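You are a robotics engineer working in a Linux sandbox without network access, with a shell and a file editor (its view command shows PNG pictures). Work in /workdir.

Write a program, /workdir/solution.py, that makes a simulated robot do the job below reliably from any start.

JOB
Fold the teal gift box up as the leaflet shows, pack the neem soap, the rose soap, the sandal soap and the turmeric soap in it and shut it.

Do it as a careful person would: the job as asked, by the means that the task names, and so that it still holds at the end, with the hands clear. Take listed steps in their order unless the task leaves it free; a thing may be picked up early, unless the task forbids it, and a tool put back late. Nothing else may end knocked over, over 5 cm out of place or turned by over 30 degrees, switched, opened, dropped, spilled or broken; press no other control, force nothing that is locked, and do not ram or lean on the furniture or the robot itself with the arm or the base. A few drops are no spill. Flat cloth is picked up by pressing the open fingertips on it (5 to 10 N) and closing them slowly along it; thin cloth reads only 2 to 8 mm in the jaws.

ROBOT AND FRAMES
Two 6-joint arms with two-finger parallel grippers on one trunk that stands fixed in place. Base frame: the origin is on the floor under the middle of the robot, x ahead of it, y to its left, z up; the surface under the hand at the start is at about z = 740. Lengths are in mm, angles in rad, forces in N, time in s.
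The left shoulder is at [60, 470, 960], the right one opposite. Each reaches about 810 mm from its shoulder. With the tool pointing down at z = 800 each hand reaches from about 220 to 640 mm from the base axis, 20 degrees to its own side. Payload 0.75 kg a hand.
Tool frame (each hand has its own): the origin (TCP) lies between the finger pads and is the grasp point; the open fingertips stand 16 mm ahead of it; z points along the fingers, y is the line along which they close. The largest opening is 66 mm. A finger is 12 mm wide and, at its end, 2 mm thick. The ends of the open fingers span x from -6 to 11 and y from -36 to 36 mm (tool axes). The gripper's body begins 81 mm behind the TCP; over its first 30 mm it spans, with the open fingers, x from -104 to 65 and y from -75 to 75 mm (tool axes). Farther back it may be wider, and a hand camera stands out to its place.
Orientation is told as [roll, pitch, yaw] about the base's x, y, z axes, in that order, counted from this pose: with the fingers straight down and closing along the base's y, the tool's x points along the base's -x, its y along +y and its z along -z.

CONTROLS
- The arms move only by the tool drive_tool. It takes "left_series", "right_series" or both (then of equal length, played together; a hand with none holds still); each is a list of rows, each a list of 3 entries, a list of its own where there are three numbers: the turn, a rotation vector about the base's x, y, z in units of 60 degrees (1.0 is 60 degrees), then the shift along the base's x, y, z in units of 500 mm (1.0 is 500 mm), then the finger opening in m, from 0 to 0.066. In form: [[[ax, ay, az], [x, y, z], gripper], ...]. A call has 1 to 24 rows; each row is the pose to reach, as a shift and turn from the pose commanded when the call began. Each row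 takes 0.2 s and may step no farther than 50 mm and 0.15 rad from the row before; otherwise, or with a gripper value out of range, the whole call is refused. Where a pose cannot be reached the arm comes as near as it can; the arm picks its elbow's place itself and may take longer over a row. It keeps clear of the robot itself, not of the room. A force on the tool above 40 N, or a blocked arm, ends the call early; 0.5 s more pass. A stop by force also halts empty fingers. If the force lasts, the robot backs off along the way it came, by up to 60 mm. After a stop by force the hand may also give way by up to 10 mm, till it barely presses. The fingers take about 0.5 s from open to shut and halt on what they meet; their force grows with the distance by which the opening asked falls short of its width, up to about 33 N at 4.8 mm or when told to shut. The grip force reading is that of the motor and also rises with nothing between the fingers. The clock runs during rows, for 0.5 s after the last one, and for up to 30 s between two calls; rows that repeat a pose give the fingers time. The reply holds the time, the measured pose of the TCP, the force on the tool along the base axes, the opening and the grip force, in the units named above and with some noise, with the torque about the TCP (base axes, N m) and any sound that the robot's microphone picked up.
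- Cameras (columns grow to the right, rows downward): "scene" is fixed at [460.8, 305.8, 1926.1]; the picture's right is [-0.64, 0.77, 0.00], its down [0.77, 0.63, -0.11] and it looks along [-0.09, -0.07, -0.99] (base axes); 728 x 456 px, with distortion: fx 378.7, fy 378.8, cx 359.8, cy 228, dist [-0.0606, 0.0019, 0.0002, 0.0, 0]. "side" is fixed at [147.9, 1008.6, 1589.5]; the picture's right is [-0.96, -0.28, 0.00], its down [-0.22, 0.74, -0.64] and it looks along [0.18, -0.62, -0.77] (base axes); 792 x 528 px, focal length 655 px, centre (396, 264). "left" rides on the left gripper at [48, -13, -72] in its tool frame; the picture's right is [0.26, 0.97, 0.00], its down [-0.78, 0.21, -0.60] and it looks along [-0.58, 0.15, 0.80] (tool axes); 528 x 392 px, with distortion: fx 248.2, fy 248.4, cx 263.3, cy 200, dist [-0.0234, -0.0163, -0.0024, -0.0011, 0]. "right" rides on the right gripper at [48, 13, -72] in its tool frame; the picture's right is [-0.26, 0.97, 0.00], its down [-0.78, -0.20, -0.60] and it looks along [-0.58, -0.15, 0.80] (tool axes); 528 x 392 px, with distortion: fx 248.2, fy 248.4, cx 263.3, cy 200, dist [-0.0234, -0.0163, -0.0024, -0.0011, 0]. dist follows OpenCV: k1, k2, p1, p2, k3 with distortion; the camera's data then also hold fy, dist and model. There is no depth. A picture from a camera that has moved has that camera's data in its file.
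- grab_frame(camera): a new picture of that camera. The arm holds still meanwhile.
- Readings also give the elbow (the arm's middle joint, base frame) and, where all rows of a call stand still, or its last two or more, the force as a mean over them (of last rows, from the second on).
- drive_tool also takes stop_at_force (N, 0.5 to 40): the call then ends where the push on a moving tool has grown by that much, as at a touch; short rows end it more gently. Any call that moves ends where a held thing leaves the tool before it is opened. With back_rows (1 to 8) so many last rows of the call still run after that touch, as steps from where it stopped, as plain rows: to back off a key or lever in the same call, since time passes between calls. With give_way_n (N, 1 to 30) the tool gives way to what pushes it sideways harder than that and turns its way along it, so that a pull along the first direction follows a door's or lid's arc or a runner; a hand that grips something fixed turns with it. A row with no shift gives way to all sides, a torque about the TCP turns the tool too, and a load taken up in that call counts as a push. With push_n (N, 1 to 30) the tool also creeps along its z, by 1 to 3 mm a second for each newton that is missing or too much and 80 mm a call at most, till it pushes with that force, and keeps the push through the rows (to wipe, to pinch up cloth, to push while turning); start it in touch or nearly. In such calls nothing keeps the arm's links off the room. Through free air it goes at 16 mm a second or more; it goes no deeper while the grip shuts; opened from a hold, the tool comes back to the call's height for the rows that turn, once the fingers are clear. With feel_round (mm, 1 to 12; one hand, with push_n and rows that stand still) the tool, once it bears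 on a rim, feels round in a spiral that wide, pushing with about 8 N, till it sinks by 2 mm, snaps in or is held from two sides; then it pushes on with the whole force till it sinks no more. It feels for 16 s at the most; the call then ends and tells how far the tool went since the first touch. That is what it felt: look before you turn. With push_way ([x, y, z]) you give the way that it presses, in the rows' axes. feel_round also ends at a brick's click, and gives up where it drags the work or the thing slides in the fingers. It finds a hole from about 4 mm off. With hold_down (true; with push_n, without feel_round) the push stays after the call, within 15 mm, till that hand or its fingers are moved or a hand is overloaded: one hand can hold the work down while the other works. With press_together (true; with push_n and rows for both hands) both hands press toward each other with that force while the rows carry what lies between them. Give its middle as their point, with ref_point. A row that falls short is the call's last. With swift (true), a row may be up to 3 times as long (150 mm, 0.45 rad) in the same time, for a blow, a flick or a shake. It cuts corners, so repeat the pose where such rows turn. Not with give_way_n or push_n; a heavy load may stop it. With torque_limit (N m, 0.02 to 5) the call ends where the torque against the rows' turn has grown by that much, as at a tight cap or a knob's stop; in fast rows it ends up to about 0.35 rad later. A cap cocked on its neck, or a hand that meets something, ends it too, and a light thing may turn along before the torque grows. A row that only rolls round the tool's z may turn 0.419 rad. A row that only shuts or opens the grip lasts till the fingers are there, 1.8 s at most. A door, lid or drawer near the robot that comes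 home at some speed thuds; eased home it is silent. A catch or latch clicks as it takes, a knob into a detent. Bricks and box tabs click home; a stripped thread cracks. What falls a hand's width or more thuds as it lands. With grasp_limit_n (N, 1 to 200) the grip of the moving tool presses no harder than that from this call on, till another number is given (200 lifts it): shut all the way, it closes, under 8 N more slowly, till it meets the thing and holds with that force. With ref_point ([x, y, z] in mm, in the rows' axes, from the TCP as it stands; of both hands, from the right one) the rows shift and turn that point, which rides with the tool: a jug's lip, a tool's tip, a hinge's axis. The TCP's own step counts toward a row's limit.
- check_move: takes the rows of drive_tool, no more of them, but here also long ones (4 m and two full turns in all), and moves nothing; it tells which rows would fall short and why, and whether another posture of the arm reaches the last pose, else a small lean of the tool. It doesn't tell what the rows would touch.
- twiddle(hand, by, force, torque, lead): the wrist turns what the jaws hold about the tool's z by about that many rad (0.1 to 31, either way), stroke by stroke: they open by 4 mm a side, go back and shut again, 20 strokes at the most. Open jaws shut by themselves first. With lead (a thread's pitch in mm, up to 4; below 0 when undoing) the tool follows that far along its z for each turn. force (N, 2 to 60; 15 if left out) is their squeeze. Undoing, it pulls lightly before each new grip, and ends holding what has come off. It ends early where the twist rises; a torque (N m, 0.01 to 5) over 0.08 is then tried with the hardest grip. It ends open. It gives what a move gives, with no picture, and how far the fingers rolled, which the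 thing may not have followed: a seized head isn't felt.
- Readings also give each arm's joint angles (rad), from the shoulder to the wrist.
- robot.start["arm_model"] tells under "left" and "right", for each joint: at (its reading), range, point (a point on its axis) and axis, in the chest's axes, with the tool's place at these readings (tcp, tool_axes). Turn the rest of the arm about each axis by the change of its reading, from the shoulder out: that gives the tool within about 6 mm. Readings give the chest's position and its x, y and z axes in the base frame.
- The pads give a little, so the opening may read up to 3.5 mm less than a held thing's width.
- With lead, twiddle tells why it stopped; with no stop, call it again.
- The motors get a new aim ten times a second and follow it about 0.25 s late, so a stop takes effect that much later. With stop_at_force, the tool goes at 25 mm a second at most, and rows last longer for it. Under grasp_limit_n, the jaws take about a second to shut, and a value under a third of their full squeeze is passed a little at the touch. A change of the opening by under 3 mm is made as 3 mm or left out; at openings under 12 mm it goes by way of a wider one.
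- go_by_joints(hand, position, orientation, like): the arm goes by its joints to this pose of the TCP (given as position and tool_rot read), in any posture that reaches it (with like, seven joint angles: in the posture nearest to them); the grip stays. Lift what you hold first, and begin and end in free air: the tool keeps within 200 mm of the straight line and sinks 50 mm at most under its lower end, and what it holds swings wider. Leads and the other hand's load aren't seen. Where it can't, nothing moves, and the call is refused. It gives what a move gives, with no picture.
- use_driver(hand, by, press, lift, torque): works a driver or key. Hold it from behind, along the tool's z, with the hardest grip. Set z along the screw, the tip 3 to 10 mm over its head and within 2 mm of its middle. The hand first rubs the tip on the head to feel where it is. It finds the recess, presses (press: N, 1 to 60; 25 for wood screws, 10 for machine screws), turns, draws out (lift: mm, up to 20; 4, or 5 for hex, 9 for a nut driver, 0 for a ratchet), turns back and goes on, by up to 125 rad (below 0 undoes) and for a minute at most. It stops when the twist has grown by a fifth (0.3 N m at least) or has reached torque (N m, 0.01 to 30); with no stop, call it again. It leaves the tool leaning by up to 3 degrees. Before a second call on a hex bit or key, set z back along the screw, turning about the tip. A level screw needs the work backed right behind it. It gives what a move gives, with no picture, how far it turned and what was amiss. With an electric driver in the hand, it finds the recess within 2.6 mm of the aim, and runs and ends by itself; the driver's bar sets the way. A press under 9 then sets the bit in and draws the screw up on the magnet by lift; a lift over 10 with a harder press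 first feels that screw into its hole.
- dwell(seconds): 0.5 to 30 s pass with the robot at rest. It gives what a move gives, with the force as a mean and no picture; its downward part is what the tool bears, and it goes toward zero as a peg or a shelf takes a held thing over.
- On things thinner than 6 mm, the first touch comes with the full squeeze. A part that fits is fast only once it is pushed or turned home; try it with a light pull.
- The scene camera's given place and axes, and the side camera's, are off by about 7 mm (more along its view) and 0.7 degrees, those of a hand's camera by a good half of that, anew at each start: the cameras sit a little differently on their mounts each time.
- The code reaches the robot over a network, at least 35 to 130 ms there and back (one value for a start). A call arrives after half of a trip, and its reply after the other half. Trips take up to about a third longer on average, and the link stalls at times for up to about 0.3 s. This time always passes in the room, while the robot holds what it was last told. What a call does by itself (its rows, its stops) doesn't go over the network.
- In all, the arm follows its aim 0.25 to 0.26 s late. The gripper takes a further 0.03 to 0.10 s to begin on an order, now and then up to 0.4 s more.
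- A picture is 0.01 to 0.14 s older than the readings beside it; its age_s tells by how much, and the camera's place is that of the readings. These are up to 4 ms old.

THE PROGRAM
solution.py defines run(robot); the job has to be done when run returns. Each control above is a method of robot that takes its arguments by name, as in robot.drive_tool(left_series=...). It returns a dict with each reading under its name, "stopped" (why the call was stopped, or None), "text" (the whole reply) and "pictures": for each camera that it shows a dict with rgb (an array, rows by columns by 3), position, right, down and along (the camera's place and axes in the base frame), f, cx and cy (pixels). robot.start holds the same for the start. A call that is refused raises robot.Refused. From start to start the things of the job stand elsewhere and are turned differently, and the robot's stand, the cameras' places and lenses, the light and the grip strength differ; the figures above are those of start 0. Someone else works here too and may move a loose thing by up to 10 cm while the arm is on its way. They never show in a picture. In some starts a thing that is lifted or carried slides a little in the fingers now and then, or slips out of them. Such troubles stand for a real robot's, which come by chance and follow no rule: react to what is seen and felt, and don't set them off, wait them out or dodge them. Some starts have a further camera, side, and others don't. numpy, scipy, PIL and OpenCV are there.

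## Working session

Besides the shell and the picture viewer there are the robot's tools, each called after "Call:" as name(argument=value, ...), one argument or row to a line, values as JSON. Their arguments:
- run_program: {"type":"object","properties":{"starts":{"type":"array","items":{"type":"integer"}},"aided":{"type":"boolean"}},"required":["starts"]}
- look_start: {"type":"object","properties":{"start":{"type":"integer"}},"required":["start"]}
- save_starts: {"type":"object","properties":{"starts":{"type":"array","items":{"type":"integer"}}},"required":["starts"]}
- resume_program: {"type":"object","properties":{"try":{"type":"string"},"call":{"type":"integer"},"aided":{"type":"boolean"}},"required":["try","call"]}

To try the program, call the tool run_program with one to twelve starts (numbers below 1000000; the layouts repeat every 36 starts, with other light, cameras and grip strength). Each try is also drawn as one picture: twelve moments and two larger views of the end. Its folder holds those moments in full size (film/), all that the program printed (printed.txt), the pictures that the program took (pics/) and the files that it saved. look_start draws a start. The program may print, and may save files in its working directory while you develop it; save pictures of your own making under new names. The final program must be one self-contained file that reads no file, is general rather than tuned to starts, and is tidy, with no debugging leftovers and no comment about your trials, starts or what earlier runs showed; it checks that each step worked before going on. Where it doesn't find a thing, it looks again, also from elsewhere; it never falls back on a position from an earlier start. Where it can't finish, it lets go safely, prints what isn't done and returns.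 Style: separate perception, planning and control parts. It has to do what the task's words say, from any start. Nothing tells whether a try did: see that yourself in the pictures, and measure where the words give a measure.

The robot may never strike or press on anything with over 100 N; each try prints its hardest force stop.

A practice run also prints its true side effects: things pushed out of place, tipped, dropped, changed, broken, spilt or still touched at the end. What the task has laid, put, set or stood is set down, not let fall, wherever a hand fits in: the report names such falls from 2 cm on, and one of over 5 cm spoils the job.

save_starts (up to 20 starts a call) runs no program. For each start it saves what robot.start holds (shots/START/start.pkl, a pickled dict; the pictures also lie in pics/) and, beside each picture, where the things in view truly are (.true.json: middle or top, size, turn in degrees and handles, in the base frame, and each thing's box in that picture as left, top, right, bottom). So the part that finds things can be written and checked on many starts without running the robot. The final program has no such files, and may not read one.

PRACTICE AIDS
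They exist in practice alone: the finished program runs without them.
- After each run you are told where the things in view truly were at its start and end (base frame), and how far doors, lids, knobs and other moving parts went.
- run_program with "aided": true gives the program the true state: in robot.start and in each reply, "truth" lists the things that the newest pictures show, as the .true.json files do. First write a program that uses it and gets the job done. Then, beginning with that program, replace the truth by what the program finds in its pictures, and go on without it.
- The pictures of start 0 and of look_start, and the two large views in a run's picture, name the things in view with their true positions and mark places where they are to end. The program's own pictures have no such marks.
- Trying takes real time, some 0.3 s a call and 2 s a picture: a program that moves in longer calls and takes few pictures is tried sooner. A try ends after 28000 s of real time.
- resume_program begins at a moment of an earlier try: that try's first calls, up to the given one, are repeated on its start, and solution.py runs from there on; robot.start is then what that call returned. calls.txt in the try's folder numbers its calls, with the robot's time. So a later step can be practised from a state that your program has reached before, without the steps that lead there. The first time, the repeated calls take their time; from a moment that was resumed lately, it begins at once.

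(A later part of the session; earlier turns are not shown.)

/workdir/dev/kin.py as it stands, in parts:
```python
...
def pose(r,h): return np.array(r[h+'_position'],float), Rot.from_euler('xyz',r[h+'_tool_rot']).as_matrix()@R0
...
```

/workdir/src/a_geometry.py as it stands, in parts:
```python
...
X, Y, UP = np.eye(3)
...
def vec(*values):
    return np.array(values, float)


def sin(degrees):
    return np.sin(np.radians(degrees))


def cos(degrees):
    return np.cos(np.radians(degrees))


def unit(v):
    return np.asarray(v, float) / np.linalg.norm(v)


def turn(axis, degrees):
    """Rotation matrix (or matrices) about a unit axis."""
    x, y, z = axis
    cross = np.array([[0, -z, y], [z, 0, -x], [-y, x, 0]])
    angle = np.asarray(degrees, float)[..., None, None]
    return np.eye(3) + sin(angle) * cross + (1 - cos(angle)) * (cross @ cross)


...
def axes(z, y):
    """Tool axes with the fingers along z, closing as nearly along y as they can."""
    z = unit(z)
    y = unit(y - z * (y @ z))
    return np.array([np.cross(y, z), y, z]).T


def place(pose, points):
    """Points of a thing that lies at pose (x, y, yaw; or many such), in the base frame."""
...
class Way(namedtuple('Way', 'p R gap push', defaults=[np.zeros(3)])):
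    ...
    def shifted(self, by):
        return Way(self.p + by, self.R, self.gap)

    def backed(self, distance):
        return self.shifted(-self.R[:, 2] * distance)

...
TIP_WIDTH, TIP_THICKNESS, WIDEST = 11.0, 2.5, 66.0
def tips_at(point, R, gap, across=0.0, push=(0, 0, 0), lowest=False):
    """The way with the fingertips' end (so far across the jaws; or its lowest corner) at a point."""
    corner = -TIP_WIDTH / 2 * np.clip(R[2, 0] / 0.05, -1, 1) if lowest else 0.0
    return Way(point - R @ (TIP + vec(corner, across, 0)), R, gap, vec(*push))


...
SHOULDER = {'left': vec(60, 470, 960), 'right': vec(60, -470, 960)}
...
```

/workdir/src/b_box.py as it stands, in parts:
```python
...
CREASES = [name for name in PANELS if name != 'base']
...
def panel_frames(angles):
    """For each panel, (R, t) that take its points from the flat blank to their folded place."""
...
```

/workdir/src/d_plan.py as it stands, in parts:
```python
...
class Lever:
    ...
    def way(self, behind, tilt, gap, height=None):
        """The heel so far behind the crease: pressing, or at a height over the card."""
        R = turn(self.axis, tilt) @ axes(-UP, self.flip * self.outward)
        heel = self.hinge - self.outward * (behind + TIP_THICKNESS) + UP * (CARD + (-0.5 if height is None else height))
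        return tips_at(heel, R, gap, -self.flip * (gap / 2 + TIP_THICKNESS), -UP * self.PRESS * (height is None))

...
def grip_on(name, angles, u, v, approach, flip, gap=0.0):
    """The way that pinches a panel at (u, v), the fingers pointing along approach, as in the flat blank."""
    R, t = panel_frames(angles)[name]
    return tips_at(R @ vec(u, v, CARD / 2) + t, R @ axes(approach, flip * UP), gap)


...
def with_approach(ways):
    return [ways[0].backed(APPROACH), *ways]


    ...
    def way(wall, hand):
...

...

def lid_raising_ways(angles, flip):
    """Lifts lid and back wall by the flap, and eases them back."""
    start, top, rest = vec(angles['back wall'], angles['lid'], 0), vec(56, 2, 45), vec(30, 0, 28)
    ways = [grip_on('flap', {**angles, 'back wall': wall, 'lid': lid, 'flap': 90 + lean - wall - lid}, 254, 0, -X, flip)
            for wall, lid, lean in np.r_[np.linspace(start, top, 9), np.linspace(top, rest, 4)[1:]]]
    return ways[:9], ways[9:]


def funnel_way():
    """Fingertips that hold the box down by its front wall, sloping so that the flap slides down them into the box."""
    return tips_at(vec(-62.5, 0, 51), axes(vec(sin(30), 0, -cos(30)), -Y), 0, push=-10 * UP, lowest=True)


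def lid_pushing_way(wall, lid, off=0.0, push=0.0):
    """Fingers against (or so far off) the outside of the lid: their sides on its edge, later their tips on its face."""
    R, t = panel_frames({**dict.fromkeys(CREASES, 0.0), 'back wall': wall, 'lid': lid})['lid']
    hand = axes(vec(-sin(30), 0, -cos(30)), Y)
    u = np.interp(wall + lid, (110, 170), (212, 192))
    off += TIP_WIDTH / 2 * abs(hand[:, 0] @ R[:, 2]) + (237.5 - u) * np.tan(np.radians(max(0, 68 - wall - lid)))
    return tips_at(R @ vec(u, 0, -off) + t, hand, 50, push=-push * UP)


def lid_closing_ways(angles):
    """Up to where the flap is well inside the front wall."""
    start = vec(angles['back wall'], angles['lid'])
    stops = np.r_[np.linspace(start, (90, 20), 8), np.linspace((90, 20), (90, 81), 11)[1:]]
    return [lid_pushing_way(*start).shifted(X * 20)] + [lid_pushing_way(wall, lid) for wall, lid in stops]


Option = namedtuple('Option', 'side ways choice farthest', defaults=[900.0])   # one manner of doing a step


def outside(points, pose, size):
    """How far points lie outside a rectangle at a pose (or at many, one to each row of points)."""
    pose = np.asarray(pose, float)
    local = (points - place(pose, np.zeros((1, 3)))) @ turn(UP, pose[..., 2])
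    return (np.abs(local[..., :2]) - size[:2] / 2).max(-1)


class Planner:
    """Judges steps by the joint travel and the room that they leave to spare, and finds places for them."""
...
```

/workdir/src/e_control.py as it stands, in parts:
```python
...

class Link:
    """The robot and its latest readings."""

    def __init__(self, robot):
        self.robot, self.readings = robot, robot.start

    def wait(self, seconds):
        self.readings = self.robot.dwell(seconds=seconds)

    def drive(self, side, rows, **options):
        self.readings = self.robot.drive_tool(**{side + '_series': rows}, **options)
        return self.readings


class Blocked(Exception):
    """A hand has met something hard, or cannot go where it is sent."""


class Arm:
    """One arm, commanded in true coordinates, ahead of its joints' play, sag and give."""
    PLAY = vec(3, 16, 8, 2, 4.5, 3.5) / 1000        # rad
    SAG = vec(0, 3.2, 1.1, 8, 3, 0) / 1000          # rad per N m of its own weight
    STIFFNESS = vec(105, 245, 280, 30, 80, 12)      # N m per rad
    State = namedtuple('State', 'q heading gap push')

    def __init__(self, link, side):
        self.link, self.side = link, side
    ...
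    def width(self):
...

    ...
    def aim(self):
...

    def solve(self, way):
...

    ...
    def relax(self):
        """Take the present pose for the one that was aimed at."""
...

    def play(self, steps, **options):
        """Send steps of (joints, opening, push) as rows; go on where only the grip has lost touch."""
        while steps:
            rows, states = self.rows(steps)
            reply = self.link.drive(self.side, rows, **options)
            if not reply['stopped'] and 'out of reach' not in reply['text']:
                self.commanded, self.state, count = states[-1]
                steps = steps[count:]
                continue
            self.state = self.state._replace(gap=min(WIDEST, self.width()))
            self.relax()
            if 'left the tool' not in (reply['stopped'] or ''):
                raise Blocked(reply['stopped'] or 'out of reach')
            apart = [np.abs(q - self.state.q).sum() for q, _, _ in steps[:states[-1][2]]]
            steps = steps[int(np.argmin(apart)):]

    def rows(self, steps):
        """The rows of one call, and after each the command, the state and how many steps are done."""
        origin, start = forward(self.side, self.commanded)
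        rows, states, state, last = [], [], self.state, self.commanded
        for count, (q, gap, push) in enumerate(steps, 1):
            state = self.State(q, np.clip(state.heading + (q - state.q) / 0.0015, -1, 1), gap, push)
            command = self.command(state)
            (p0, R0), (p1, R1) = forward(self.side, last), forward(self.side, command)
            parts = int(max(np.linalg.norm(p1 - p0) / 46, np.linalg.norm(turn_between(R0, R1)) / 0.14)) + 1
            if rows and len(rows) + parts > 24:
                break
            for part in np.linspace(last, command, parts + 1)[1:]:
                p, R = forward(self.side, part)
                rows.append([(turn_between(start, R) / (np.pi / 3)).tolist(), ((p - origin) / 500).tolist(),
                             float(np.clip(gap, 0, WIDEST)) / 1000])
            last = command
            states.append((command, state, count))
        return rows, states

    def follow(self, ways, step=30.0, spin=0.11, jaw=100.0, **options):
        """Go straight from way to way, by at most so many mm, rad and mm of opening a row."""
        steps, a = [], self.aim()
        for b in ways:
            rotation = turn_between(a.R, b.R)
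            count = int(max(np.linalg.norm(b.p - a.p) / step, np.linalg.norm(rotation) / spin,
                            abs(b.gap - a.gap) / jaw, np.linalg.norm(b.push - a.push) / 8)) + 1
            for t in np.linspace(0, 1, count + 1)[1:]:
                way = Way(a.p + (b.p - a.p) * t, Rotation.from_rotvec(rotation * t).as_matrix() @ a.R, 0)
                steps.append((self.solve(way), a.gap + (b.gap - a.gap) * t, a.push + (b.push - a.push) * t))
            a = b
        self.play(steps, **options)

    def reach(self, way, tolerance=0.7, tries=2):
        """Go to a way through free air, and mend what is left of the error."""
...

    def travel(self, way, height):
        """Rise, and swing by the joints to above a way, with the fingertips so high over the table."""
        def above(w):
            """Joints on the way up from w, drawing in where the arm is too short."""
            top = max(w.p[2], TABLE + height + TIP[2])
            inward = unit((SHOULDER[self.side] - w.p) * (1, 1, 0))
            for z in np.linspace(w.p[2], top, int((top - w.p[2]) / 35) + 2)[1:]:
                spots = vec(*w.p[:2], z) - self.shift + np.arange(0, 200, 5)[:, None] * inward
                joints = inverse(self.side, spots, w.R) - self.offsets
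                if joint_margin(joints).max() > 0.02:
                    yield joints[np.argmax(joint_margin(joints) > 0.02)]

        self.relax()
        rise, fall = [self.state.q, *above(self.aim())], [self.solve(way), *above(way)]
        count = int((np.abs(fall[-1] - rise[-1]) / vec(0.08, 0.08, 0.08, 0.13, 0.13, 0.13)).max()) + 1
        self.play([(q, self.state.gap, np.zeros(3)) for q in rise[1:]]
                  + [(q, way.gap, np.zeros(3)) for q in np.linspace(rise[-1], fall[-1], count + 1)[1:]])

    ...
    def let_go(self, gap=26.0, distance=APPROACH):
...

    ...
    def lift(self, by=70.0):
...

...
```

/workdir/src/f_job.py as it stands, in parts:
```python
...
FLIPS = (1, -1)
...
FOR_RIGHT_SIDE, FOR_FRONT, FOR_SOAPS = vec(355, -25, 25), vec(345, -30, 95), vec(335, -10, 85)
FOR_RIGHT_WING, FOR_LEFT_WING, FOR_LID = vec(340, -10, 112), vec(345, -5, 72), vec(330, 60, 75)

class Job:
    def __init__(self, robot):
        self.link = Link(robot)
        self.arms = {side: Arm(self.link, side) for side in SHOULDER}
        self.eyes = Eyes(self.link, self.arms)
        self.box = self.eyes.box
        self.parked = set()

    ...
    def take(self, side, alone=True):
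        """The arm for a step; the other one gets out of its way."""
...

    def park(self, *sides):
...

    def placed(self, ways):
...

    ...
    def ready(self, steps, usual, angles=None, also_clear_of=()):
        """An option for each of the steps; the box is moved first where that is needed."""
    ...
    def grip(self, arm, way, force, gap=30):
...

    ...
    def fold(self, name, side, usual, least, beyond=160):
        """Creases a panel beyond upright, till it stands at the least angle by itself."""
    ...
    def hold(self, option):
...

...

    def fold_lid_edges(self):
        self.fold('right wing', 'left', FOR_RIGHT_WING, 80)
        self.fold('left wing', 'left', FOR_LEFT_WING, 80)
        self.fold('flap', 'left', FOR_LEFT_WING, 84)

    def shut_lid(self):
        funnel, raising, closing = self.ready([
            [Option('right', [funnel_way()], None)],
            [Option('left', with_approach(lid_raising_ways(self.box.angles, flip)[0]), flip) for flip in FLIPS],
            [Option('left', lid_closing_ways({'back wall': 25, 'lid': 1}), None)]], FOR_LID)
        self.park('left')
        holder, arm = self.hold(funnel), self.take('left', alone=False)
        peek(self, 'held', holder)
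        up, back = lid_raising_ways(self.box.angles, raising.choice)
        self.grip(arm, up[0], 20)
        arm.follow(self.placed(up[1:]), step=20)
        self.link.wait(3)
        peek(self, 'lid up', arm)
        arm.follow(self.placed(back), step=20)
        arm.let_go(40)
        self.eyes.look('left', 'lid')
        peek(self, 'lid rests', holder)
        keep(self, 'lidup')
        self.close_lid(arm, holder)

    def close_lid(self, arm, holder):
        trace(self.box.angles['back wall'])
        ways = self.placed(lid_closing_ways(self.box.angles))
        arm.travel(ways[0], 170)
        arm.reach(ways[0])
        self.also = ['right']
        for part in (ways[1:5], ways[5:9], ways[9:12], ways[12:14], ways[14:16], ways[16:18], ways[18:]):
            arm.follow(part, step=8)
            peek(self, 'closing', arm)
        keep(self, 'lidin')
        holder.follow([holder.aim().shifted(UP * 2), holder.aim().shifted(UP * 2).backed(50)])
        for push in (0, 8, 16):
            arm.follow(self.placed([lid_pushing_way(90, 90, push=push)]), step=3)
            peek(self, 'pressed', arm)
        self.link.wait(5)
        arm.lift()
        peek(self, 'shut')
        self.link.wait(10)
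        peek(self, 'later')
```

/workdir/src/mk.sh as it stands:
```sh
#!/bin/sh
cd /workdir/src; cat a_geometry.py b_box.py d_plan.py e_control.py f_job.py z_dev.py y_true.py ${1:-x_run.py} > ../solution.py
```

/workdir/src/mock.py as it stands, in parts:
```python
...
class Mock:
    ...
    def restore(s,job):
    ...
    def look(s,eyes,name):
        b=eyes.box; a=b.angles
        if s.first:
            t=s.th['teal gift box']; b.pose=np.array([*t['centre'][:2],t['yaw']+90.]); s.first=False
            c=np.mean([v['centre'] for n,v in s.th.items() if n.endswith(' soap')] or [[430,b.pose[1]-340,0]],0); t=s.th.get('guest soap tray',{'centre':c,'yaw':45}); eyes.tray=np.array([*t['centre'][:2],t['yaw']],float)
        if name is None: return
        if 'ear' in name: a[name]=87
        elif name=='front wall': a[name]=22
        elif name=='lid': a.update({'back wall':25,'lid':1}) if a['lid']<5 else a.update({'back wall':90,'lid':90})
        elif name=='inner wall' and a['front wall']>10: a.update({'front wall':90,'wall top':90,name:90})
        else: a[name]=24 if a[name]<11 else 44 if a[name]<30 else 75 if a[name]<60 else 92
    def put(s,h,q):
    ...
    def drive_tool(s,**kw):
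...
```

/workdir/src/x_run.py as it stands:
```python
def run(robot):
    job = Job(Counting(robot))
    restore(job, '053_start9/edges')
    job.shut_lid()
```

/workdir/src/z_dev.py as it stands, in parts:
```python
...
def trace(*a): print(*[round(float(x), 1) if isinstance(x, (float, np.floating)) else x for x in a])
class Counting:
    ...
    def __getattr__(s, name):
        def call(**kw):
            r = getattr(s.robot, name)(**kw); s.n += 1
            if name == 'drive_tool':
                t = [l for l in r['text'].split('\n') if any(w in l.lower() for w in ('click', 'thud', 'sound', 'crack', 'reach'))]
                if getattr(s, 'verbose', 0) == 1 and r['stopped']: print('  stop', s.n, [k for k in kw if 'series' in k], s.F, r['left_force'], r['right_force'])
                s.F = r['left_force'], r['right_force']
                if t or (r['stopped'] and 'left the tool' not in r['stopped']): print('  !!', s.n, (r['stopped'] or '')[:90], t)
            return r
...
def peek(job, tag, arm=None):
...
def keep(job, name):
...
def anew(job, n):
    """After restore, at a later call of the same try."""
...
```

View /tmp/m.png

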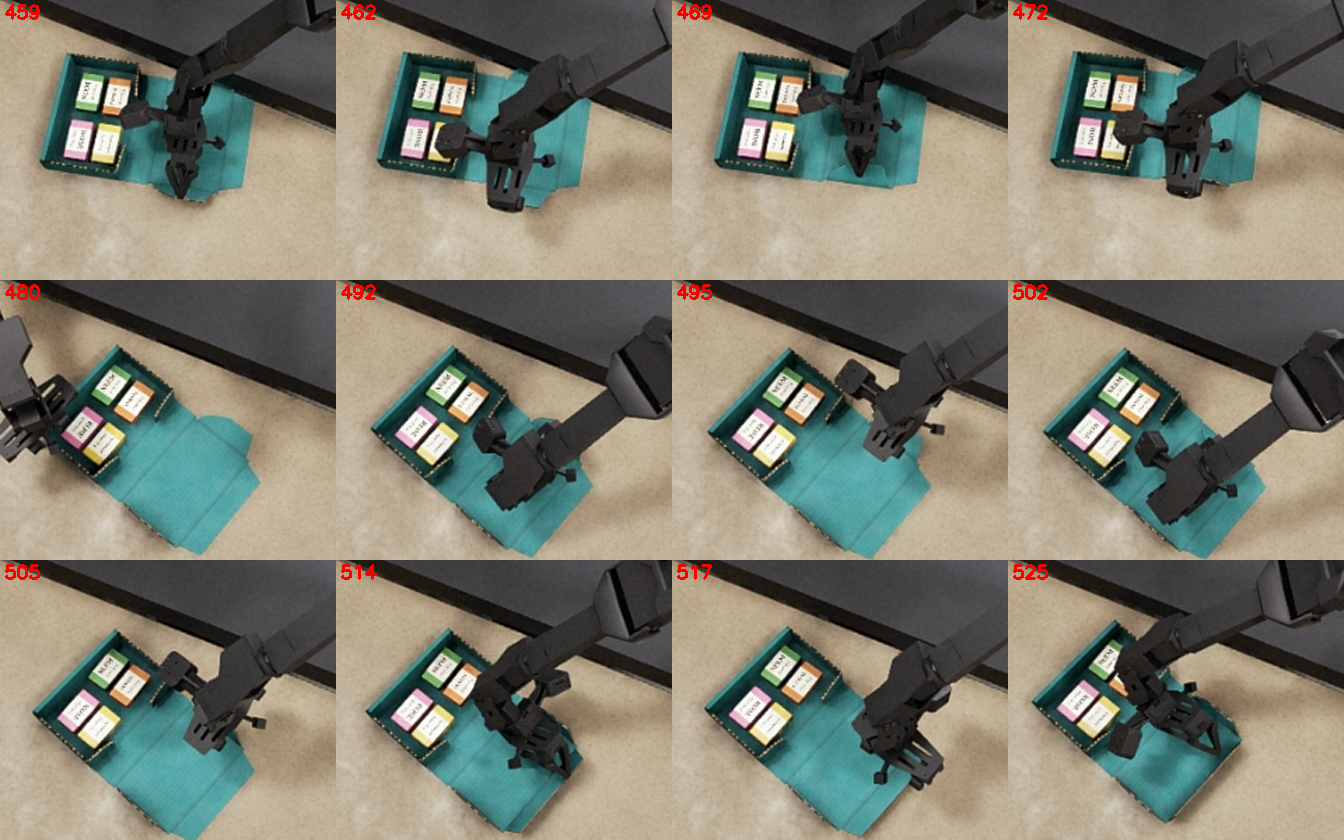

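```bash
cd /workdir && python3 - <<'E'
import glob,cv2,numpy as np
f=sorted(glob.glob('/workdir/runs/053_start9/pics/*_scene.png'))[-3:]
ims=[cv2.resize(cv2.imread(x)[150:330,230:430],None,fx=2.2,fy=2.2,interpolation=cv2.INTER_CUBIC) for x in f]
cv2.imwrite('/tmp/m.png',np.hstack(ims))
E
sed -n '470,483p' runs/053_start9/calls.txt
```

```text
470 841.5 s drive_tool
471 844.1 s drive_tool
472 844.2 s grab_frame
473 846.6 s drive_tool
474 847.5 s drive_tool
475 848.3 s drive_tool
476 849.9 s drive_tool
477 855.4 s drive_tool
478 860.0 s dwell
479 860.0 s grab_frame
480 862.0 s drive_tool
481 864.6 s drive_tool
482 864.7 s grab_frame
```

View /tmp/m.png

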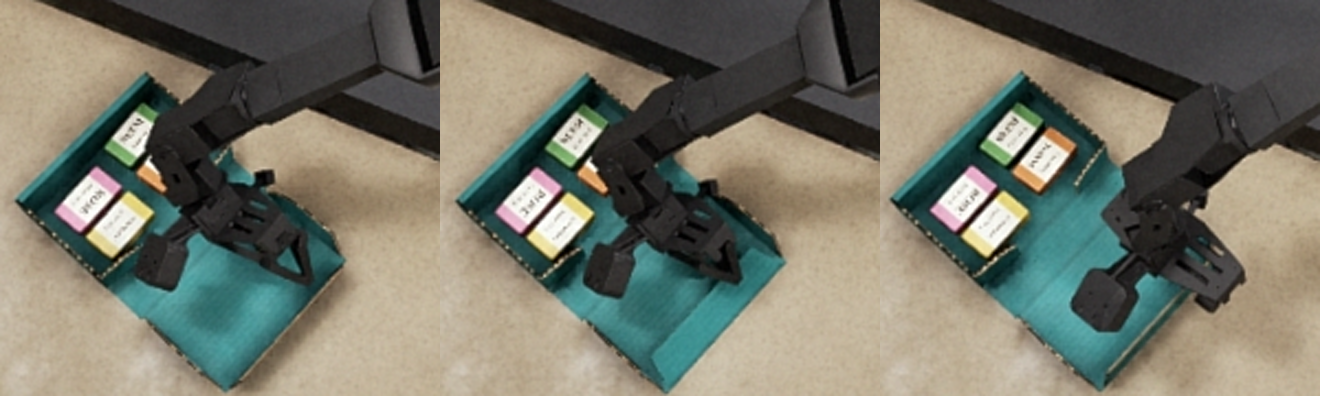

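```bash
cd /workdir
python3 - <<'E'
p='src/d_plan.py'; s=open(p).read()
a=s.index('def funnel_way'); b=s.index("def lid_pushing_way")
s=s[:a]+'''def front_way(u, height, push=0.0):
    """Shut fingers at the front wall, leaning away from the lid, their lowest corner at a place."""
    return tips_at(vec(u, 0, height), axes(unit(X - UP), -Y), 0, push=-push * UP, lowest=True)


'''+s[b:]
a=s.index('def lid_closing_ways'); b=s.index("Option = namedtuple")
s=s[:a]+'''def lid_closing_ways(angles):
    """Takes the lid over the top, till its flap nears the front wall."""
    start = vec(angles['back wall'], angles['lid'])
    stops = np.r_[np.linspace(start, (90, 20), 8), np.linspace((90, 20), (90, 45), 4)[1:]]
    return [lid_pushing_way(*start).shifted(X * 20)] + [lid_pushing_way(wall, lid) for wall, lid in stops]


'''+s[b:]
open(p,'w').write(s)
p='src/f_job.py'; s=open(p).read()
s=s.replace("[Option('right', [funnel_way()], None)],","[Option('right', [front_way(-63, 51, 10), front_way(-85, 60)], None)],")
a=s.index('    def close_lid')
s=s[:a]+'''    def close_lid(self, arm, holder):
        trace(self.box.angles['back wall'])
        ways = self.placed(lid_closing_ways(self.box.angles))
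        arm.travel(ways[0], 170)
        arm.reach(ways[0])
        self.also = ['right']
        arm.follow(ways[1:], step=12)
        peek(self, 'over', arm)
        keep(self, 'over')
        self.tuck_flap(arm, holder)

    def tuck_flap(self, arm, holder):
        holder.follow(self.placed([front_way(-63, 54), front_way(-63, 60), front_way(-88, 60)]))
        holder.reach(*self.placed([front_way(-85, 60)]))
        arm.follow(self.placed([lid_pushing_way(90, lid) for lid in (52, 60, 68)]), step=8)
        peek(self, 'near', arm)
        holder.follow(self.placed([front_way(-58, 60)]), step=5)
        peek(self, 'pushed in', holder)
        arm.follow(self.placed([lid_pushing_way(wall, lid) for wall, lid in ((88, 75), (85, 82))]), step=3)
        peek(self, 'inside', arm)
        holder.follow(self.placed([front_way(-80, 60), front_way(-110, 90)]))
        peek(self, 'free', arm)
        for push in (0, 8, 16):
            arm.follow(self.placed([lid_pushing_way(90, 90, push=push)]), step=3)
            peek(self, 'pressed', arm)
        self.link.wait(5)
        arm.lift()
        peek(self, 'shut')
        self.link.wait(10)
        peek(self, 'later')
'''
s=s.replace("""        self.fold('right wing', 'left', FOR_RIGHT_WING, 80)
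        self.fold('left wing', 'left', FOR_LEFT_WING, 80)
        self.fold('flap', 'left', FOR_LEFT_WING, 84)""","""        self.fold('right wing', 'left', FOR_RIGHT_WING, 80)
        self.fold('left wing', 'left', FOR_LEFT_WING, 80)
        self.fold('flap', 'left', FOR_LEFT_WING, 84)""")
open(p,'w').write(s)
open('src/x_run.py','w').write('''def run(robot):
    job = Job(Counting(robot))
    restore(job, '053_start9/edges')
    job.park('left'); job.eyes.look(); peek(job, 'begin')
    job.fold_lid_edges()
    job.shut_lid()
''')
E
cd src && sh mk.sh && python3 mock.py 9 | grep -i "mock\|error"
```

```text
mock ok 9 38 calls 102 s
```

Call:
resume_program(
  try="053_start9",
  call=482,
  aided=true,
)

```text
start 9: the program ran to its end; ended at 976 s after 68 calls; force stops 0; side effects: soap dish was pushed out of place; gift box lid is still touched; picture: runs/056_start9/film.png
truly, at the start (base frame, mm): teal gift box middle [342.0, 49.0, 741.0], turned -95.0 degrees; neem soap middle [480.0, -239.0, 754.0], turned -100.0 degrees; teal gift box inside top [344.0, 49.0, 743.0], turned -95.0 degrees; rose soap middle [399.0, -220.0, 754.0], turned -105.0 degrees; sandal soap middle [457.0, -340.0, 754.0], turned -107.0 degrees; turmeric soap middle [375.0, -321.0, 754.0], turned -101.0 degrees; teal gift box back wall middle [433.0, 41.0, 741.0], turned to 0.0 degrees (shut 90.0, open 0.0); guest soap tray middle [428.0, -280.0, 747.0], turned 167.0 degrees; teal gift box right side middle [331.0, -76.0, 741.0], turned to 0.0 degrees (shut 90.0, open 0.0); teal gift box front wall middle [252.0, 56.0, 741.0], turned to -0.0 degrees (shut 90.0, open 0.0); teal gift box right back ear middle [421.0, -84.0, 741.0], turned to 0.0 degrees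 (shut 90.0, open 0.0); teal gift box wall top middle [224.0, 59.0, 741.0], turned to -0.0 degrees (shut 90.0, open 0.0); teal gift box right front ear middle [239.0, -68.0, 741.0], turned to -0.0 degrees (shut 90.0, open 0.0); teal gift box left side middle [353.0, 174.0, 741.0], turned to -0.0 degrees (shut 90.0, open 0.0); teal gift box inner wall middle [198.0, 61.0, 741.0], turned to 0.0 degrees (shut 90.0, open 0.0); teal gift box lid middle [518.0, 34.0, 741.0], turned to 0.0 degrees (shut 90.0, open 0.0)
truly, at the end (base frame, mm): teal gift box middle [332.0, 59.0, 741.0], turned 0.0 degrees; neem soap middle [284.0, 32.0, 753.0], turned -176.0 degrees; teal gift box inside top [332.0, 61.0, 743.0], turned 0.0 degrees; rose soap middle [376.0, 43.0, 753.0], turned 3.0 degrees; sandal soap middle [282.0, 80.0, 753.0], turned -177.0 degrees; turmeric soap middle [374.0, 90.0, 753.0], turned 0.0 degrees; teal gift box lid flap middle [332.0, 26.0, 853.0], turned to 87.2 degrees (shut 90.0, open 0.0); teal gift box lid middle [332.0, 87.0, 828.0], turned to 60.3 degrees (shut 90.0, open 0.0); teal gift box wall top middle [331.0, -5.0, 790.0], turned to 90.2 degrees (shut 90.0, open 0.0); teal gift box front wall middle [331.0, -8.0, 766.0], turned to 89.4 degrees (shut 90.0, open 0.0); teal gift box inner wall middle [331.0, -1.0, 766.0], turned to 89.0 degrees (shut 90.0, open 0.0); teal gift box left lid wing middle [234.0, 73.0, 816.0], turned to 87.8 degrees (shut 90.0, open 0.0); teal gift box right lid wing middle [447.0, 85.0, 831.0], turned to -2.1 degrees (shut 90.0, open 0.0); teal gift box back wall middle [332.0, 130.0, 765.0], turned to 79.8 degrees (shut 90.0, open 0.0); teal gift box left back ear middle [257.0, 123.0, 766.0], turned to 88.9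 degrees (shut 90.0, open 0.0); teal gift box right back ear middle [407.0, 122.0, 766.0], turned to 88.8 degrees (shut 90.0, open 0.0)
truly, parts that move: teal gift box back wall turns from 90 (shut) to 0 (open) degrees: 0 at the start, 0 to 90.7 on the way, 79.8 at the end; teal gift box right side turns from 90 (shut) to 0 (open) degrees: 0 at the start, 0 to 90.6 on the way, 89.2 at the end; teal gift box front wall turns from 90 (shut) to 0 (open) degrees: -0 at the start, -0 to 90.5 on the way, 89.4 at the end; teal gift box right back ear turns from 90 (shut) to 0 (open) degrees: 0 at the start, 0 to 93.9 on the way, 88.8 at the end; teal gift box wall top turns from 90 (shut) to 0 (open) degrees: -0 at the start, -0 to 90.2 on the way, 90.2 at the end; teal gift box right front ear turns from 90 (shut) to 0 (open) degrees: -0 at the start, -0 to -0 on the way, -0 at the end; teal gift box left side turns from 90 (shut) to 0 (open) degrees: -0 at the start, -0 to 90.2 on the way, 89.7 at the end; teal gift box inner wall turns from 90 (shut) to 0 (open) degrees: 0 at the start, 0 to 89 on the way, 89 at the end
485 begin  | 347 -40 741 72.0 wt=90 f=87 lw=88
right wing 82.7 [347. -40.  72.]
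left wing 88.2 [347. -40.  72.]
flap 86.8 [347. -40.  72.]
carried left [330.  60.  90.] [331.  58.  90.]
498 held err [-0.  0.  1.] w 0.0/0 grip 4.9 F [-8.  5. 17.] | 331 58 741 90.0 fw=90 iw=89 ls=90 lbe=84 rs=91 rbe=85
506 lid up err [ 0. -1. -2.] w 2.3/0 grip 20.1 F [12.  7. -0.] | 331 58 742 90.0 fw=90 bw=49 l=11 f=74 rw=8
     lid at [129.   1.  90.]
510 lid rests err [1. 0. 1.] w 0.0/0 grip 4.7 F [-2.  1. 16.] | 331 58 741 90.0 l=0 f=87
     lid at [169.   1.  40.]
KEPT lidup 510
21.0
519 over err [-1. -2.  1.] w 50.2/50 grip 0.0 F [11.  6.  5.] | 331 58 741 90.0 bw=90 l=43
     lid at [24.  0. 93.]
KEPT over 519
525 near err [-1. -2.  3.] w 50.2/50 grip 0.1 F [10.  7.  6.] | 331 58 741 90.0 fw=89 l=65 lbe=90 rbe=90
     lid at [10.  0. 74.]
528 pushed in err [-0. -1.  5.] w 0.0/0 grip 5.4 F [-15.   9.   5.] | 331 58 741 90.0 f=110
     lid at [10.  0. 74.]
531 inside err [-1. -3.  3.] w 50.2/50 grip 0.1 F [-2. -2.  7.] | 332 60 741 90.0 bw=86 l=80 f=98 rw=6
     lid at [11.  0. 64.]
534 free err [-0. -3.  2.] w 50.2/50 grip 0.1 F [-0.  1.  6.] | 332 60 741 90.0 f=93
     lid at [11.  0. 64.]
537 pressed err [-1. -4.  4.] w 50.2/50 grip 0.1 F [11.  7.  9.] | 333 57 741 90.0 bw=87 l=90 f=90
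     lid at [ 8.  0. 52.]
540 pressed err [-0. -3. -0.] w 50.2/50 grip 0.0 F [ 7.  5. 11.] | 333 57 741 90.0 l=92 f=87 rs=89
     lid at [ 7.  0. 48.]
543 pressed err [-0. -3. -0.] w 50.2/50 grip 0.6 F [ 3. -0. 20.] | 333 57 741 90.0 bw=89 l=91 f=89 rbe=91
     lid at [ 6.  0. 48.]
547 shut  | 332 59 741 90.0 bw=80 l=61 f=87 lbe=89 rbe=89 rw=-2
     lid at [27.  0. 87.]
550 later  | 332 59 741 90.0 
     lid at [28.  0. 87.]
```

```bash
cd /workdir && python3 - <<'E'
p='src/x_run.py'; s=open(p).read()
s=s.replace("job.fold_lid_edges()","job.box.angles['right wing'] = 0\n    job.fold_lid_edges(); keep(job, 'edges')")
open(p,'w').write(s)
p='src/z_dev.py'; s=open(p).read()
s=s.replace("if name == 'drive_tool':","if name != 'grab_frame':").replace("('click', 'thud', 'sound', 'crack', 'reach')","('heard', 'reach')")
open(p,'w').write(s)
p='src/f_job.py'; s=open(p).read()
s=s.replace("""        for push in (0, 8, 16):
            arm.follow(self.placed([lid_pushing_way(90, 90, push=push)]), step=3)
            peek(self, 'pressed', arm)
        self.link.wait(5)
        arm.lift()""","""        keep(self, 'inside')
        arm.follow(self.placed([lid_pushing_way(90, 84).shifted(-X * 6)]), step=3)
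        peek(self, 'forward', arm)
        for push in (0, 10, 22):
            arm.follow(self.placed([lid_pushing_way(90, 90).shifted(-X * 6)._replace(push=-push * UP)]), step=3)
            peek(self, 'pressed', arm)
        self.link.wait(8)
        arm.lift(110)""")
open(p,'w').write(s)
E
cd src && sh mk.sh && python3 mock.py 9 | grep -i "mock\|error"
```

```text
mock ok 9 76 calls 199 s
```

Call:
resume_program(
  try="053_start9",
  call=482,
  aided=true,
)

```text
start 9: the program ran to its end; ended at 1043 s after 102 calls; force stops 0; side effects: soap dish was pushed out of place; picture: runs/057_start9/film.png
truly, at the start (base frame, mm): teal gift box middle [342.0, 49.0, 741.0], turned -95.0 degrees; neem soap middle [480.0, -239.0, 754.0], turned -100.0 degrees; teal gift box inside top [344.0, 49.0, 743.0], turned -95.0 degrees; rose soap middle [399.0, -220.0, 754.0], turned -105.0 degrees; sandal soap middle [457.0, -340.0, 754.0], turned -107.0 degrees; turmeric soap middle [375.0, -321.0, 754.0], turned -101.0 degrees; teal gift box back wall middle [433.0, 41.0, 741.0], turned to 0.0 degrees (shut 90.0, open 0.0); guest soap tray middle [428.0, -280.0, 747.0], turned 167.0 degrees; teal gift box right side middle [331.0, -76.0, 741.0], turned to 0.0 degrees (shut 90.0, open 0.0); teal gift box front wall middle [252.0, 56.0, 741.0], turned to -0.0 degrees (shut 90.0, open 0.0); teal gift box right back ear middle [421.0, -84.0, 741.0], turned to 0.0 degrees (shut 90.0, open 0.0); teal gift box wall top middle [224.0, 59.0, 741.0], turned to -0.0 degrees (shut 90.0, open 0.0); teal gift box right front ear middle [239.0, -68.0, 741.0], turned to -0.0 degrees (shut 90.0, open 0.0); teal gift box left side middle [353.0, 174.0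, 741.0], turned to -0.0 degrees (shut 90.0, open 0.0); teal gift box inner wall middle [198.0, 61.0, 741.0], turned to 0.0 degrees (shut 90.0, open 0.0); teal gift box lid middle [518.0, 34.0, 741.0], turned to 0.0 degrees (shut 90.0, open 0.0)
truly, at the end (base frame, mm): teal gift box middle [329.0, 52.0, 741.0], turned 2.0 degrees; neem soap middle [284.0, 18.0, 753.0], turned -175.0 degrees; teal gift box inside top [329.0, 54.0, 743.0], turned 2.0 degrees; rose soap middle [372.0, 21.0, 753.0], turned 1.0 degrees; sandal soap middle [279.0, 66.0, 753.0], turned -174.0 degrees; turmeric soap middle [373.0, 67.0, 753.0], turned -3.0 degrees; teal gift box lid flap middle [328.0, 93.0, 891.0], turned to 87.2 degrees (shut 90.0, open 0.0); teal gift box wall top middle [332.0, -11.0, 790.0], turned to 90.2 degrees (shut 90.0, open 0.0); teal gift box front wall middle [332.0, -15.0, 766.0], turned to 89.4 degrees (shut 90.0, open 0.0); teal gift box inner wall middle [332.0, -7.0, 766.0], turned to 88.9 degrees (shut 90.0, open 0.0); teal gift box lid middle [326.0, 130.0, 838.0], turned to 56.6 degrees (shut 90.0, open 0.0); teal gift box left lid wing middle [229.0, 108.0, 835.0], turned to 88.0 degrees (shut 90.0, open 0.0); teal gift box right lid wing middle [423.0, 116.0, 835.0], turned to 91.5 degrees (shut 90.0, open 0.0); teal gift box left side middle [228.0, 48.0, 766.0], turned to 89.8 degrees (shut 90.0, open 0.0); teal gift box right side middle [431.0, 56.0, 766.0], turned to 90.2 degrees (shut 90.0, open 0.0); teal gift box back wall middle [326.0, 134.0, 760.0], turned to 51.1 degrees (shut 90.0, open 0.0)
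truly, parts that move: teal gift box back wall turns from 90 (shut) to 0 (open) degrees: 0 at the start, -0.1 to 90.5 on the way, 51.1 at the end; teal gift box right side turns from 90 (shut) to 0 (open) degrees: 0 at the start, 0 to 90.6 on the way, 90.2 at the end; teal gift box front wall turns from 90 (shut) to 0 (open) degrees: -0 at the start, -0 to 90.6 on the way, 89.4 at the end; teal gift box right back ear turns from 90 (shut) to 0 (open) degrees: 0 at the start, 0 to 90 on the way, 89.5 at the end; teal gift box wall top turns from 90 (shut) to 0 (open) degrees: -0 at the start, -0 to 90.2 on the way, 90.2 at the end; teal gift box right front ear turns from 90 (shut) to 0 (open) degrees: -0 at the start, -0 to -0 on the way, -0 at the end; teal gift box left side turns from 90 (shut) to 0 (open) degrees: -0 at the start, -0 to 90.5 on the way, 89.8 at the end; teal gift box inner wall turns from 90 (shut) to 0 (open) degrees: 0 at the start, 0 to 89 on the way, 88.9 at the end
485 begin  | 347 -40 741 72.0 wt=90 f=87 lw=88
right wing 0 [347. -40.  72.]
carried right [350. -10. 102.] [353. -14. 100.]
  closed 8.0
502   tilted err [ 5. -5. -2.] w 36.5/20 grip 9.5 F [ -4. -10.  20.] | 351 -13 742 102.0 iw=89 lbe=84 rs=91 rbe=85 rw=58
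right wing 30.0 [346. -10. 102.]
512   bent  | 346 -11 742 102.0 ls=90 rw=159
right wing 91.6 [345. -12. 103.]
left wing 88.1 [345. -12. 103.]
flap 86.6 [345. -12. 103.]
KEPT edges 515
carried left [330.  60.  90.] [329.  53.  92.]
529 held err [0. 1. 1.] w 0.0/0 grip 9.5 F [-2.  2. 14.] | 329 52 742 92.0 fw=89
537 lid up err [ 0. -0.  1.] w 2.3/0 grip 20.0 F [13.  5. -1.] | 329 53 743 92.0 fw=90 bw=47 l=11 f=75 rw=92
     lid at [129.   0.  91.]
541 lid rests err [1. 1. 1.] w 0.0/0 grip 9.4 F [-0.  3. 14.] | 329 53 741 92.0 fw=89 l=0 f=87
     lid at [169.   0.  38.]
KEPT lidup 541
20.0
550 over err [ 1. -3.  4.] w 50.2/50 grip 0.0 F [12.  7.  5.] | 329 53 741 92.0 bw=90 l=41
     lid at [25.  0. 94.]
KEPT over 550
556 near err [-0. -2.  6.] w 50.2/50 grip 0.1 F [10.  7.  6.] | 329 52 741 92.0 l=63 lbe=90 rbe=90
     lid at [11. -0. 76.]
559 pushed in err [-3. -2.  6.] w 0.0/0 grip 9.9 F [-12.   9.   5.] | 329 52 741 92.0 f=105
     lid at [11. -0. 75.]
562 inside err [-1. -2.  4.] w 50.2/50 grip 0.2 F [-4. -2.  7.] | 329 52 741 92.0 bw=86 l=78 f=96
     lid at [11. -0. 66.]
565 free err [ 0. -2.  3.] w 50.2/50 grip 0.0 F [-2. -1.  7.] | 329 52 741 92.0 f=93
     lid at [11. -0. 65.]
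KEPT inside 565
568 forward err [ 2. -3.  4.] w 50.2/50 grip 0.2 F [12.  7.  6.] | 329 52 741 92.0 bw=90 l=80 f=97
     lid at [ 6. -0. 58.]
571 pressed err [-1. -3.  4.] w 50.2/50 grip 0.6 F [10.  8.  7.] | 329 52 741 92.0 l=87 f=93
     lid at [ 5. -0. 52.]
574 pressed err [ 2. -2. -4.] w 50.2/50 grip 0.7 F [6. 4. 7.] | 329 52 741 92.0 bw=90 l=94 f=87
     lid at [ 6. -0. 45.]
577 pressed err [ 2. -2. -4.] w 50.2/50 grip 0.3 F [-5. -6. 19.] | 329 52 741 92.0 
     lid at [ 6. -0. 45.]
581 shut  | 329 52 741 92.0 bw=51 l=57
     lid at [78.  0. 97.]
584 later  | 329 52 741 92.0 
     lid at [78.  0. 97.]
```

```bash
cd /workdir
python3 - <<'E'
p='src/d_plan.py'; s=open(p).read()
a=s.index('def lid_raising_ways'); b=s.index("Option = namedtuple")
s=s[:a]+'''def lid_raising_ways(angles, flip):
    """Lifts lid and back wall by the flap, and eases them back."""
    flap = angles['flap']
    start, top, rest = vec(angles['back wall'], angles['lid'], flap), vec(80, 8, flap - 22), vec(42, 2, flap - 5)
    ways = [grip_on('flap', {**angles, 'back wall': wall, 'lid': lid, 'flap': flap}, 254, 0, -X, flip)
            for wall, lid, flap in np.r_[np.linspace(start, top, 11), np.linspace(top, rest, 5)[1:]]]
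    return ways[:11], ways[11:]


def front_holding_way():
    """Shut fingers press on top of the front wall, leaning away from the lid."""
    return tips_at(vec(-63, 0, 51), axes(unit(X - UP), -Y), 0, push=-10 * UP, lowest=True)


def outer_face(name, wall, lid, angle, u, v):
    """A point on the outside of the lid, a wing or the flap, and the normal there."""
    R, t = panel_frames({**dict.fromkeys(CREASES, 0.0), name: angle, 'back wall': wall, 'lid': lid})[name]
    return R @ vec(u, v, 0) + t, -R[:, 2]


def corner_lead(R, normal):
    """How far a fingertip's corner stands out towards a face, in the normal's direction."""
    return normal * TIP_WIDTH / 2 * abs(R[:, 0] @ normal)


def lid_pushing_way(wall, lid, wing=0.0, push=0.0):
    """One finger pushes the lid (its side on the edge, later its tip on the face), the other tucks the left wing in."""
    inner, normal = outer_face('lid', wall, lid, 0, 196, 60)
    outer, wing_normal = outer_face('left wing', wall, lid, wing, 196, 125)
    across, back = unit(outer - inner), vec(-sin(30), 0, -cos(30))
    R = axes(back - across * (back @ across), across)
    inner, outer = inner + corner_lead(R, normal), outer + corner_lead(R, wing_normal)
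    under_edge = normal * 41.5 * np.tan(np.radians(max(0, 68 - wall - lid)))
    return tips_at((inner + outer) / 2 + under_edge, R, (outer - inner) @ across, push=-push * UP)


def tucking_way(name, wall, lid, angle, radius, R):
    """Shut fingers on the outside of the right wing or the flap, so far from its crease."""
    u, v = (237.5 + radius, -20) if name == 'flap' else (196, -97.2 - radius)
    point, normal = outer_face(name, wall, lid, angle, u, v)
    return tips_at(point + corner_lead(R, normal) + normal * TIP_THICKNESS * abs(R[:, 1] @ normal), R, 0)


def lid_lifting_ways(wall, lid):
    ways = [lid_pushing_way(*stop) for stop in np.linspace((wall, lid), (90, 18), 8)]
    return [ways[0].shifted(X * 22)] + ways


def wing_tucking_ways(R):
    """For both hands: the wings are pushed in, and go down between the sides."""
    stops = [(18, wing) for wing in np.linspace(0, 95, 11)] + [(lid, 95) for lid in np.linspace(18, 60, 11)[1:]]
    return ([lid_pushing_way(90, lid, wing) for lid, wing in stops],
            [tucking_way('right wing', 90, lid, max(wing, 25), 28, R) for lid, wing in stops])


def flap_tucking_ways(R):
    """For both hands: the flap is pushed in, and goes down behind the inner wall."""
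    stops = np.r_[np.linspace((90, 60, 25, 28), (88, 63, 104, 28), 9), np.linspace((88, 63, 104, 28), (86, 82, 102, 14), 7)[1:]]
    return ([lid_pushing_way(wall, lid) for wall, lid, _, _ in stops], [tucking_way('flap', *stop, R) for stop in stops])


'''+s[b:]
open(p,'w').write(s)

p='src/e_control.py'; s=open(p).read()
a=s.index('    def drive(self, side'); b=s.index("class Arm:")
s=s[:a]+'''    def play(self, plans, **options):
        """Send each arm its steps of (joints, opening, push), at once; go on where only a grip has lost touch."""
        while all(plans.values()):
            calls = {arm: arm.rows(steps[:24 if len(plans) == 1 else 12]) for arm, steps in plans.items()}
            length = max(len(rows) for rows, _ in calls.values())
            self.readings = self.robot.drive_tool(**options, **{
                arm.side + '_series': rows + rows[-1:] * (length - len(rows)) for arm, (rows, _) in calls.items()})
            why = self.readings['stopped'] or ('out of reach' if 'out of reach' in self.readings['text'] else None)
            if why:
                self.recover(plans)
                if 'left the tool' not in why:
                    raise Blocked(why)
                arm = next(iter(plans))
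                done = int(np.argmin([np.abs(q - arm.state.q).sum() for q, _, _ in plans[arm][:len(calls[arm][1])]]))
            else:
                for arm, (_, states) in calls.items():
                    arm.commanded, arm.state = states[-1]
                    done = len(states)
            plans = {arm: steps[done:] for arm, steps in plans.items()}

    def recover(self, moved):
        """A stop ends the commands of both arms, so a hand that was holding the box down presses anew."""
        for arm in self.arms.values():
            push = arm.state.push
            if arm in moved:
                arm.state = arm.state._replace(gap=min(WIDEST, arm.width()))
            if arm in moved or self.readings['stopped']:
                arm.relax()
                if arm not in moved and push.any():
                    arm.follow([arm.aim()._replace(push=push)])

    def together(self, left_ways, right_ways):
        self.play({arm: [(arm.solve(way), way.gap, way.push) for way in ways]
                   for arm, ways in ((self.arms['left'], left_ways), (self.arms['right'], right_ways))})


'''+s[b:]
s=s.replace('''class Link:
    """The robot and its latest readings."""

    def __init__(self, robot):
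        self.robot, self.readings = robot, robot.start
''','''class Blocked(Exception):
    """A hand has met something hard, or cannot go where it is sent."""


class Link:
    """The robot, its arms and its latest readings."""

    def __init__(self, robot):
        self.robot, self.readings = robot, robot.start
        self.arms = {side: Arm(self, side) for side in SHOULDER}
''')
a=s.index('    def play(self, steps'); b=s.index("    def rows(self")
s=s[:a]+s[b:]
s=s.replace('"""The rows of one call, and after each the command, the state and how many steps are done."""','"""The rows of one call, and the command and the state after each step that they take."""')
s=s.replace("for count, (q, gap, push) in enumerate(steps, 1):","for q, gap, push in steps:").replace("states.append((command, state, count))","states.append((command, state))")
s=s.replace("        self.play(steps, **options)","        self.link.play({self: steps}, **options)")
s=s.replace("""        self.play([(q, self.state.gap, np.zeros(3)) for q in rise[1:]]
                  + [(q, way.gap, np.zeros(3)) for q in np.linspace(rise[-1], fall[-1], count + 1)[1:]])""","""        self.link.play({self: [(q, self.state.gap, np.zeros(3)) for q in rise[1:]]
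                        + [(q, way.gap, np.zeros(3)) for q in np.linspace(rise[-1], fall[-1], count + 1)[1:]]})""")
open(p,'w').write(s)

p='src/f_job.py'; s=open(p).read()
s=s.replace("self.arms = {side: Arm(self.link, side) for side in SHOULDER}","self.arms = self.link.arms")
s=s.replace("vec(330, 60, 75)","vec(335, 20, 70)")
a=s.index('    def fold_lid_edges')
s=s[:a]+'''    def fold_lid_edges(self):
        self.fold('right wing', 'left', FOR_RIGHT_WING, 42, 88)
        self.fold('left wing', 'left', FOR_LEFT_WING, 42, 88)
        self.fold('flap', 'left', FOR_LEFT_WING, 42, 88)

    def lid_options(self):
        wing_hands = [axes(vec(forward, 0.5, -1), flip * X) for forward in (0, 0.3, 0.6) for flip in FLIPS]
        flap_hand = front_holding_way().R
        return self.ready([
            [Option('right', [front_holding_way()] + flap_tucking_ways(flap_hand)[1][::7], flap_hand)],
            [Option('left', with_approach(lid_raising_ways(self.box.angles, flip)[0][::5]), flip) for flip in FLIPS],
            [Option('right', wing_tucking_ways(R)[1][::5], R) for R in wing_hands],
            [Option('left', lid_lifting_ways(35, 1)[::4] + wing_tucking_ways(flap_hand)[0][::5] + [lid_pushing_way(90, 90)], None)]],
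            FOR_LID)

    def shut_lid(self):
        front, raising, wing, _ = self.lid_options()
        self.park('left')
        holder, arm = self.hold(front), self.take('left', alone=False)
        peek(self, 'held', holder)
        up, back = lid_raising_ways(self.box.angles, raising.choice)
        self.grip(arm, up[0], 20)
        arm.follow(self.placed(up[1:]), step=20)
        self.link.wait(3)
        peek(self, 'lid up', arm)
        arm.follow(self.placed(back), step=20)
        arm.let_go(40)
        self.eyes.look('left', 'lid')
        peek(self, 'lid rests', holder)
        keep(self, 'lidup')
        self.close_lid(arm, holder, wing.choice, front.choice)

    def close_lid(self, left, right, wing_hand, flap_hand):
        ways = self.placed(lid_lifting_ways(self.box.angles['back wall'], self.box.angles['lid']))
        left.travel(ways[0], 190)
        left.reach(ways[0])
        self.also = ['right']
        left.follow(ways[1:], step=12)
        peek(self, 'over', left)
        right.lift(30)
        lefts, rights = map(self.placed, wing_tucking_ways(wing_hand))
        right.travel(rights[0].backed(30), 170)
        right.reach(rights[0])
        peek(self, 'at wing', right)
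        for part in (slice(1, 11), slice(11, 16), slice(16, 21)):
            self.link.together(lefts[part], rights[part])
            peek(self, 'wings', right)
        keep(self, 'wings')
        lefts, rights = map(self.placed, flap_tucking_ways(flap_hand))
        self.link.together(self.placed([lid_pushing_way(90, 60, wing) for wing in (80, 60, 40, 20, 0)]),
                           [right.aim().shifted(-turn(UP, self.box.pose[2]) @ Y * out) for out in (6, 12, 18, 24, 30)])
        right.travel(rights[0].backed(30), 150)
        right.reach(rights[0])
        peek(self, 'at flap', right)
        for part in (slice(1, 9), slice(9, 15)):
            self.link.together(lefts[part], rights[part])
            peek(self, 'flap', right)
        right.follow([right.aim().backed(60)])
        keep(self, 'inside')
        left.follow(self.placed([lid_pushing_way(90, 82).shifted(-X * 3)]), step=3)
        peek(self, 'forward', left)
        for push in (0, 8):
            left.follow(self.placed([lid_pushing_way(90, 90).shifted(-X * 3)._replace(push=-push * UP)]), step=3)
            peek(self, 'pressed', left)
        self.link.wait(6)
        left.lift(110)
        peek(self, 'shut')
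        self.link.wait(20)
        peek(self, 'later')
'''
open(p,'w').write(s)
open('src/x_run.py','w').write('''def run(robot):
    job = Job(Counting(robot))
    restore(job, '053_start9/packed')
    job.park('right'); job.eyes.look(); peek(job, 'begin')
    job.fold_lid_edges(); keep(job, 'edges')
    job.shut_lid()
''')
p='src/mock.py'; s=open(p).read()
s=s.replace("'back wall':25,'lid':1","'back wall':38,'lid':1").replace("24 if a[name]<11 else 44 if","24 if a[name]<11 else 52 if")
open(p,'w').write(s)
E
cd src && sh mk.sh && python3 mock.py 9 | grep -i "mock\|error\|carried\|line"
```

```text
carried right [340.   0.  72.] [340.   0.  72.]
carried right [320. -20.  45.] [320. -20.  45.]
carried right [320. -20.  45.] [320. -20.  45.]
carried right [320. -20.  45.] [320. -20.  45.]
carried right [320. -20.  45.] [320. -20.  45.]Traceback (most recent call last):
  File "/workdir/src/mock.py", line 55, in <module>
    m=Mock(int(n)); runpy.run_path('/workdir/solution.py')['run'](m); print('mock ok',n,m.calls,'calls',round(m.t),'s')
                    ~~~~~~~~~~~~~~~~~~~~~~~~~~~~~~~~~~~~~~~~~~~~~^^^
  File "/workdir/solution.py", line 1198, in run
    job.shut_lid()
    ~~~~~~~~~~~~^^
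  File "/workdir/solution.py", line 1070, in shut_lid
    front, raising, wing, _ = self.lid_options()
                              ~~~~~~~~~~~~~~~~^^
  File "/workdir/solution.py", line 1062, in lid_options
    return self.ready([
           ~~~~~~~~~~^^
        [Option('right', [front_holding_way()] + flap_tucking_ways(flap_hand)[1][::7], flap_hand)],
        ^^^^^^^^^^^^^^^^^^^^^^^^^^^^^^^^^^^^^^^^^^^^^^^^^^^^^^^^^^^^^^^^^^^^^^^^^^^^^^^^^^^^^^^^^^^
    ...<2 lines>...
        [Option('left', lid_lifting_ways(35, 1)[::4] + wing_tucking_ways(flap_hand)[0][::5] + [lid_pushing_way(90, 90)], None)]],
        ^^^^^^^^^^^^^^^^^^^^^^^^^^^^^^^^^^^^^^^^^^^^^^^^^^^^^^^^^^^^^^^^^^^^^^^^^^^^^^^^^^^^^^^^^^^^^^^^^^^^^^^^^^^^^^^^^^^^^^^^^
        FOR_LID)
        ^^^^^^^^
  File "/workdir/solution.py", line 805, in ready
    raise Unfinished('the box cannot be brought within reach')
<run_path>.Unfinished: the box cannot be brought within reach
```

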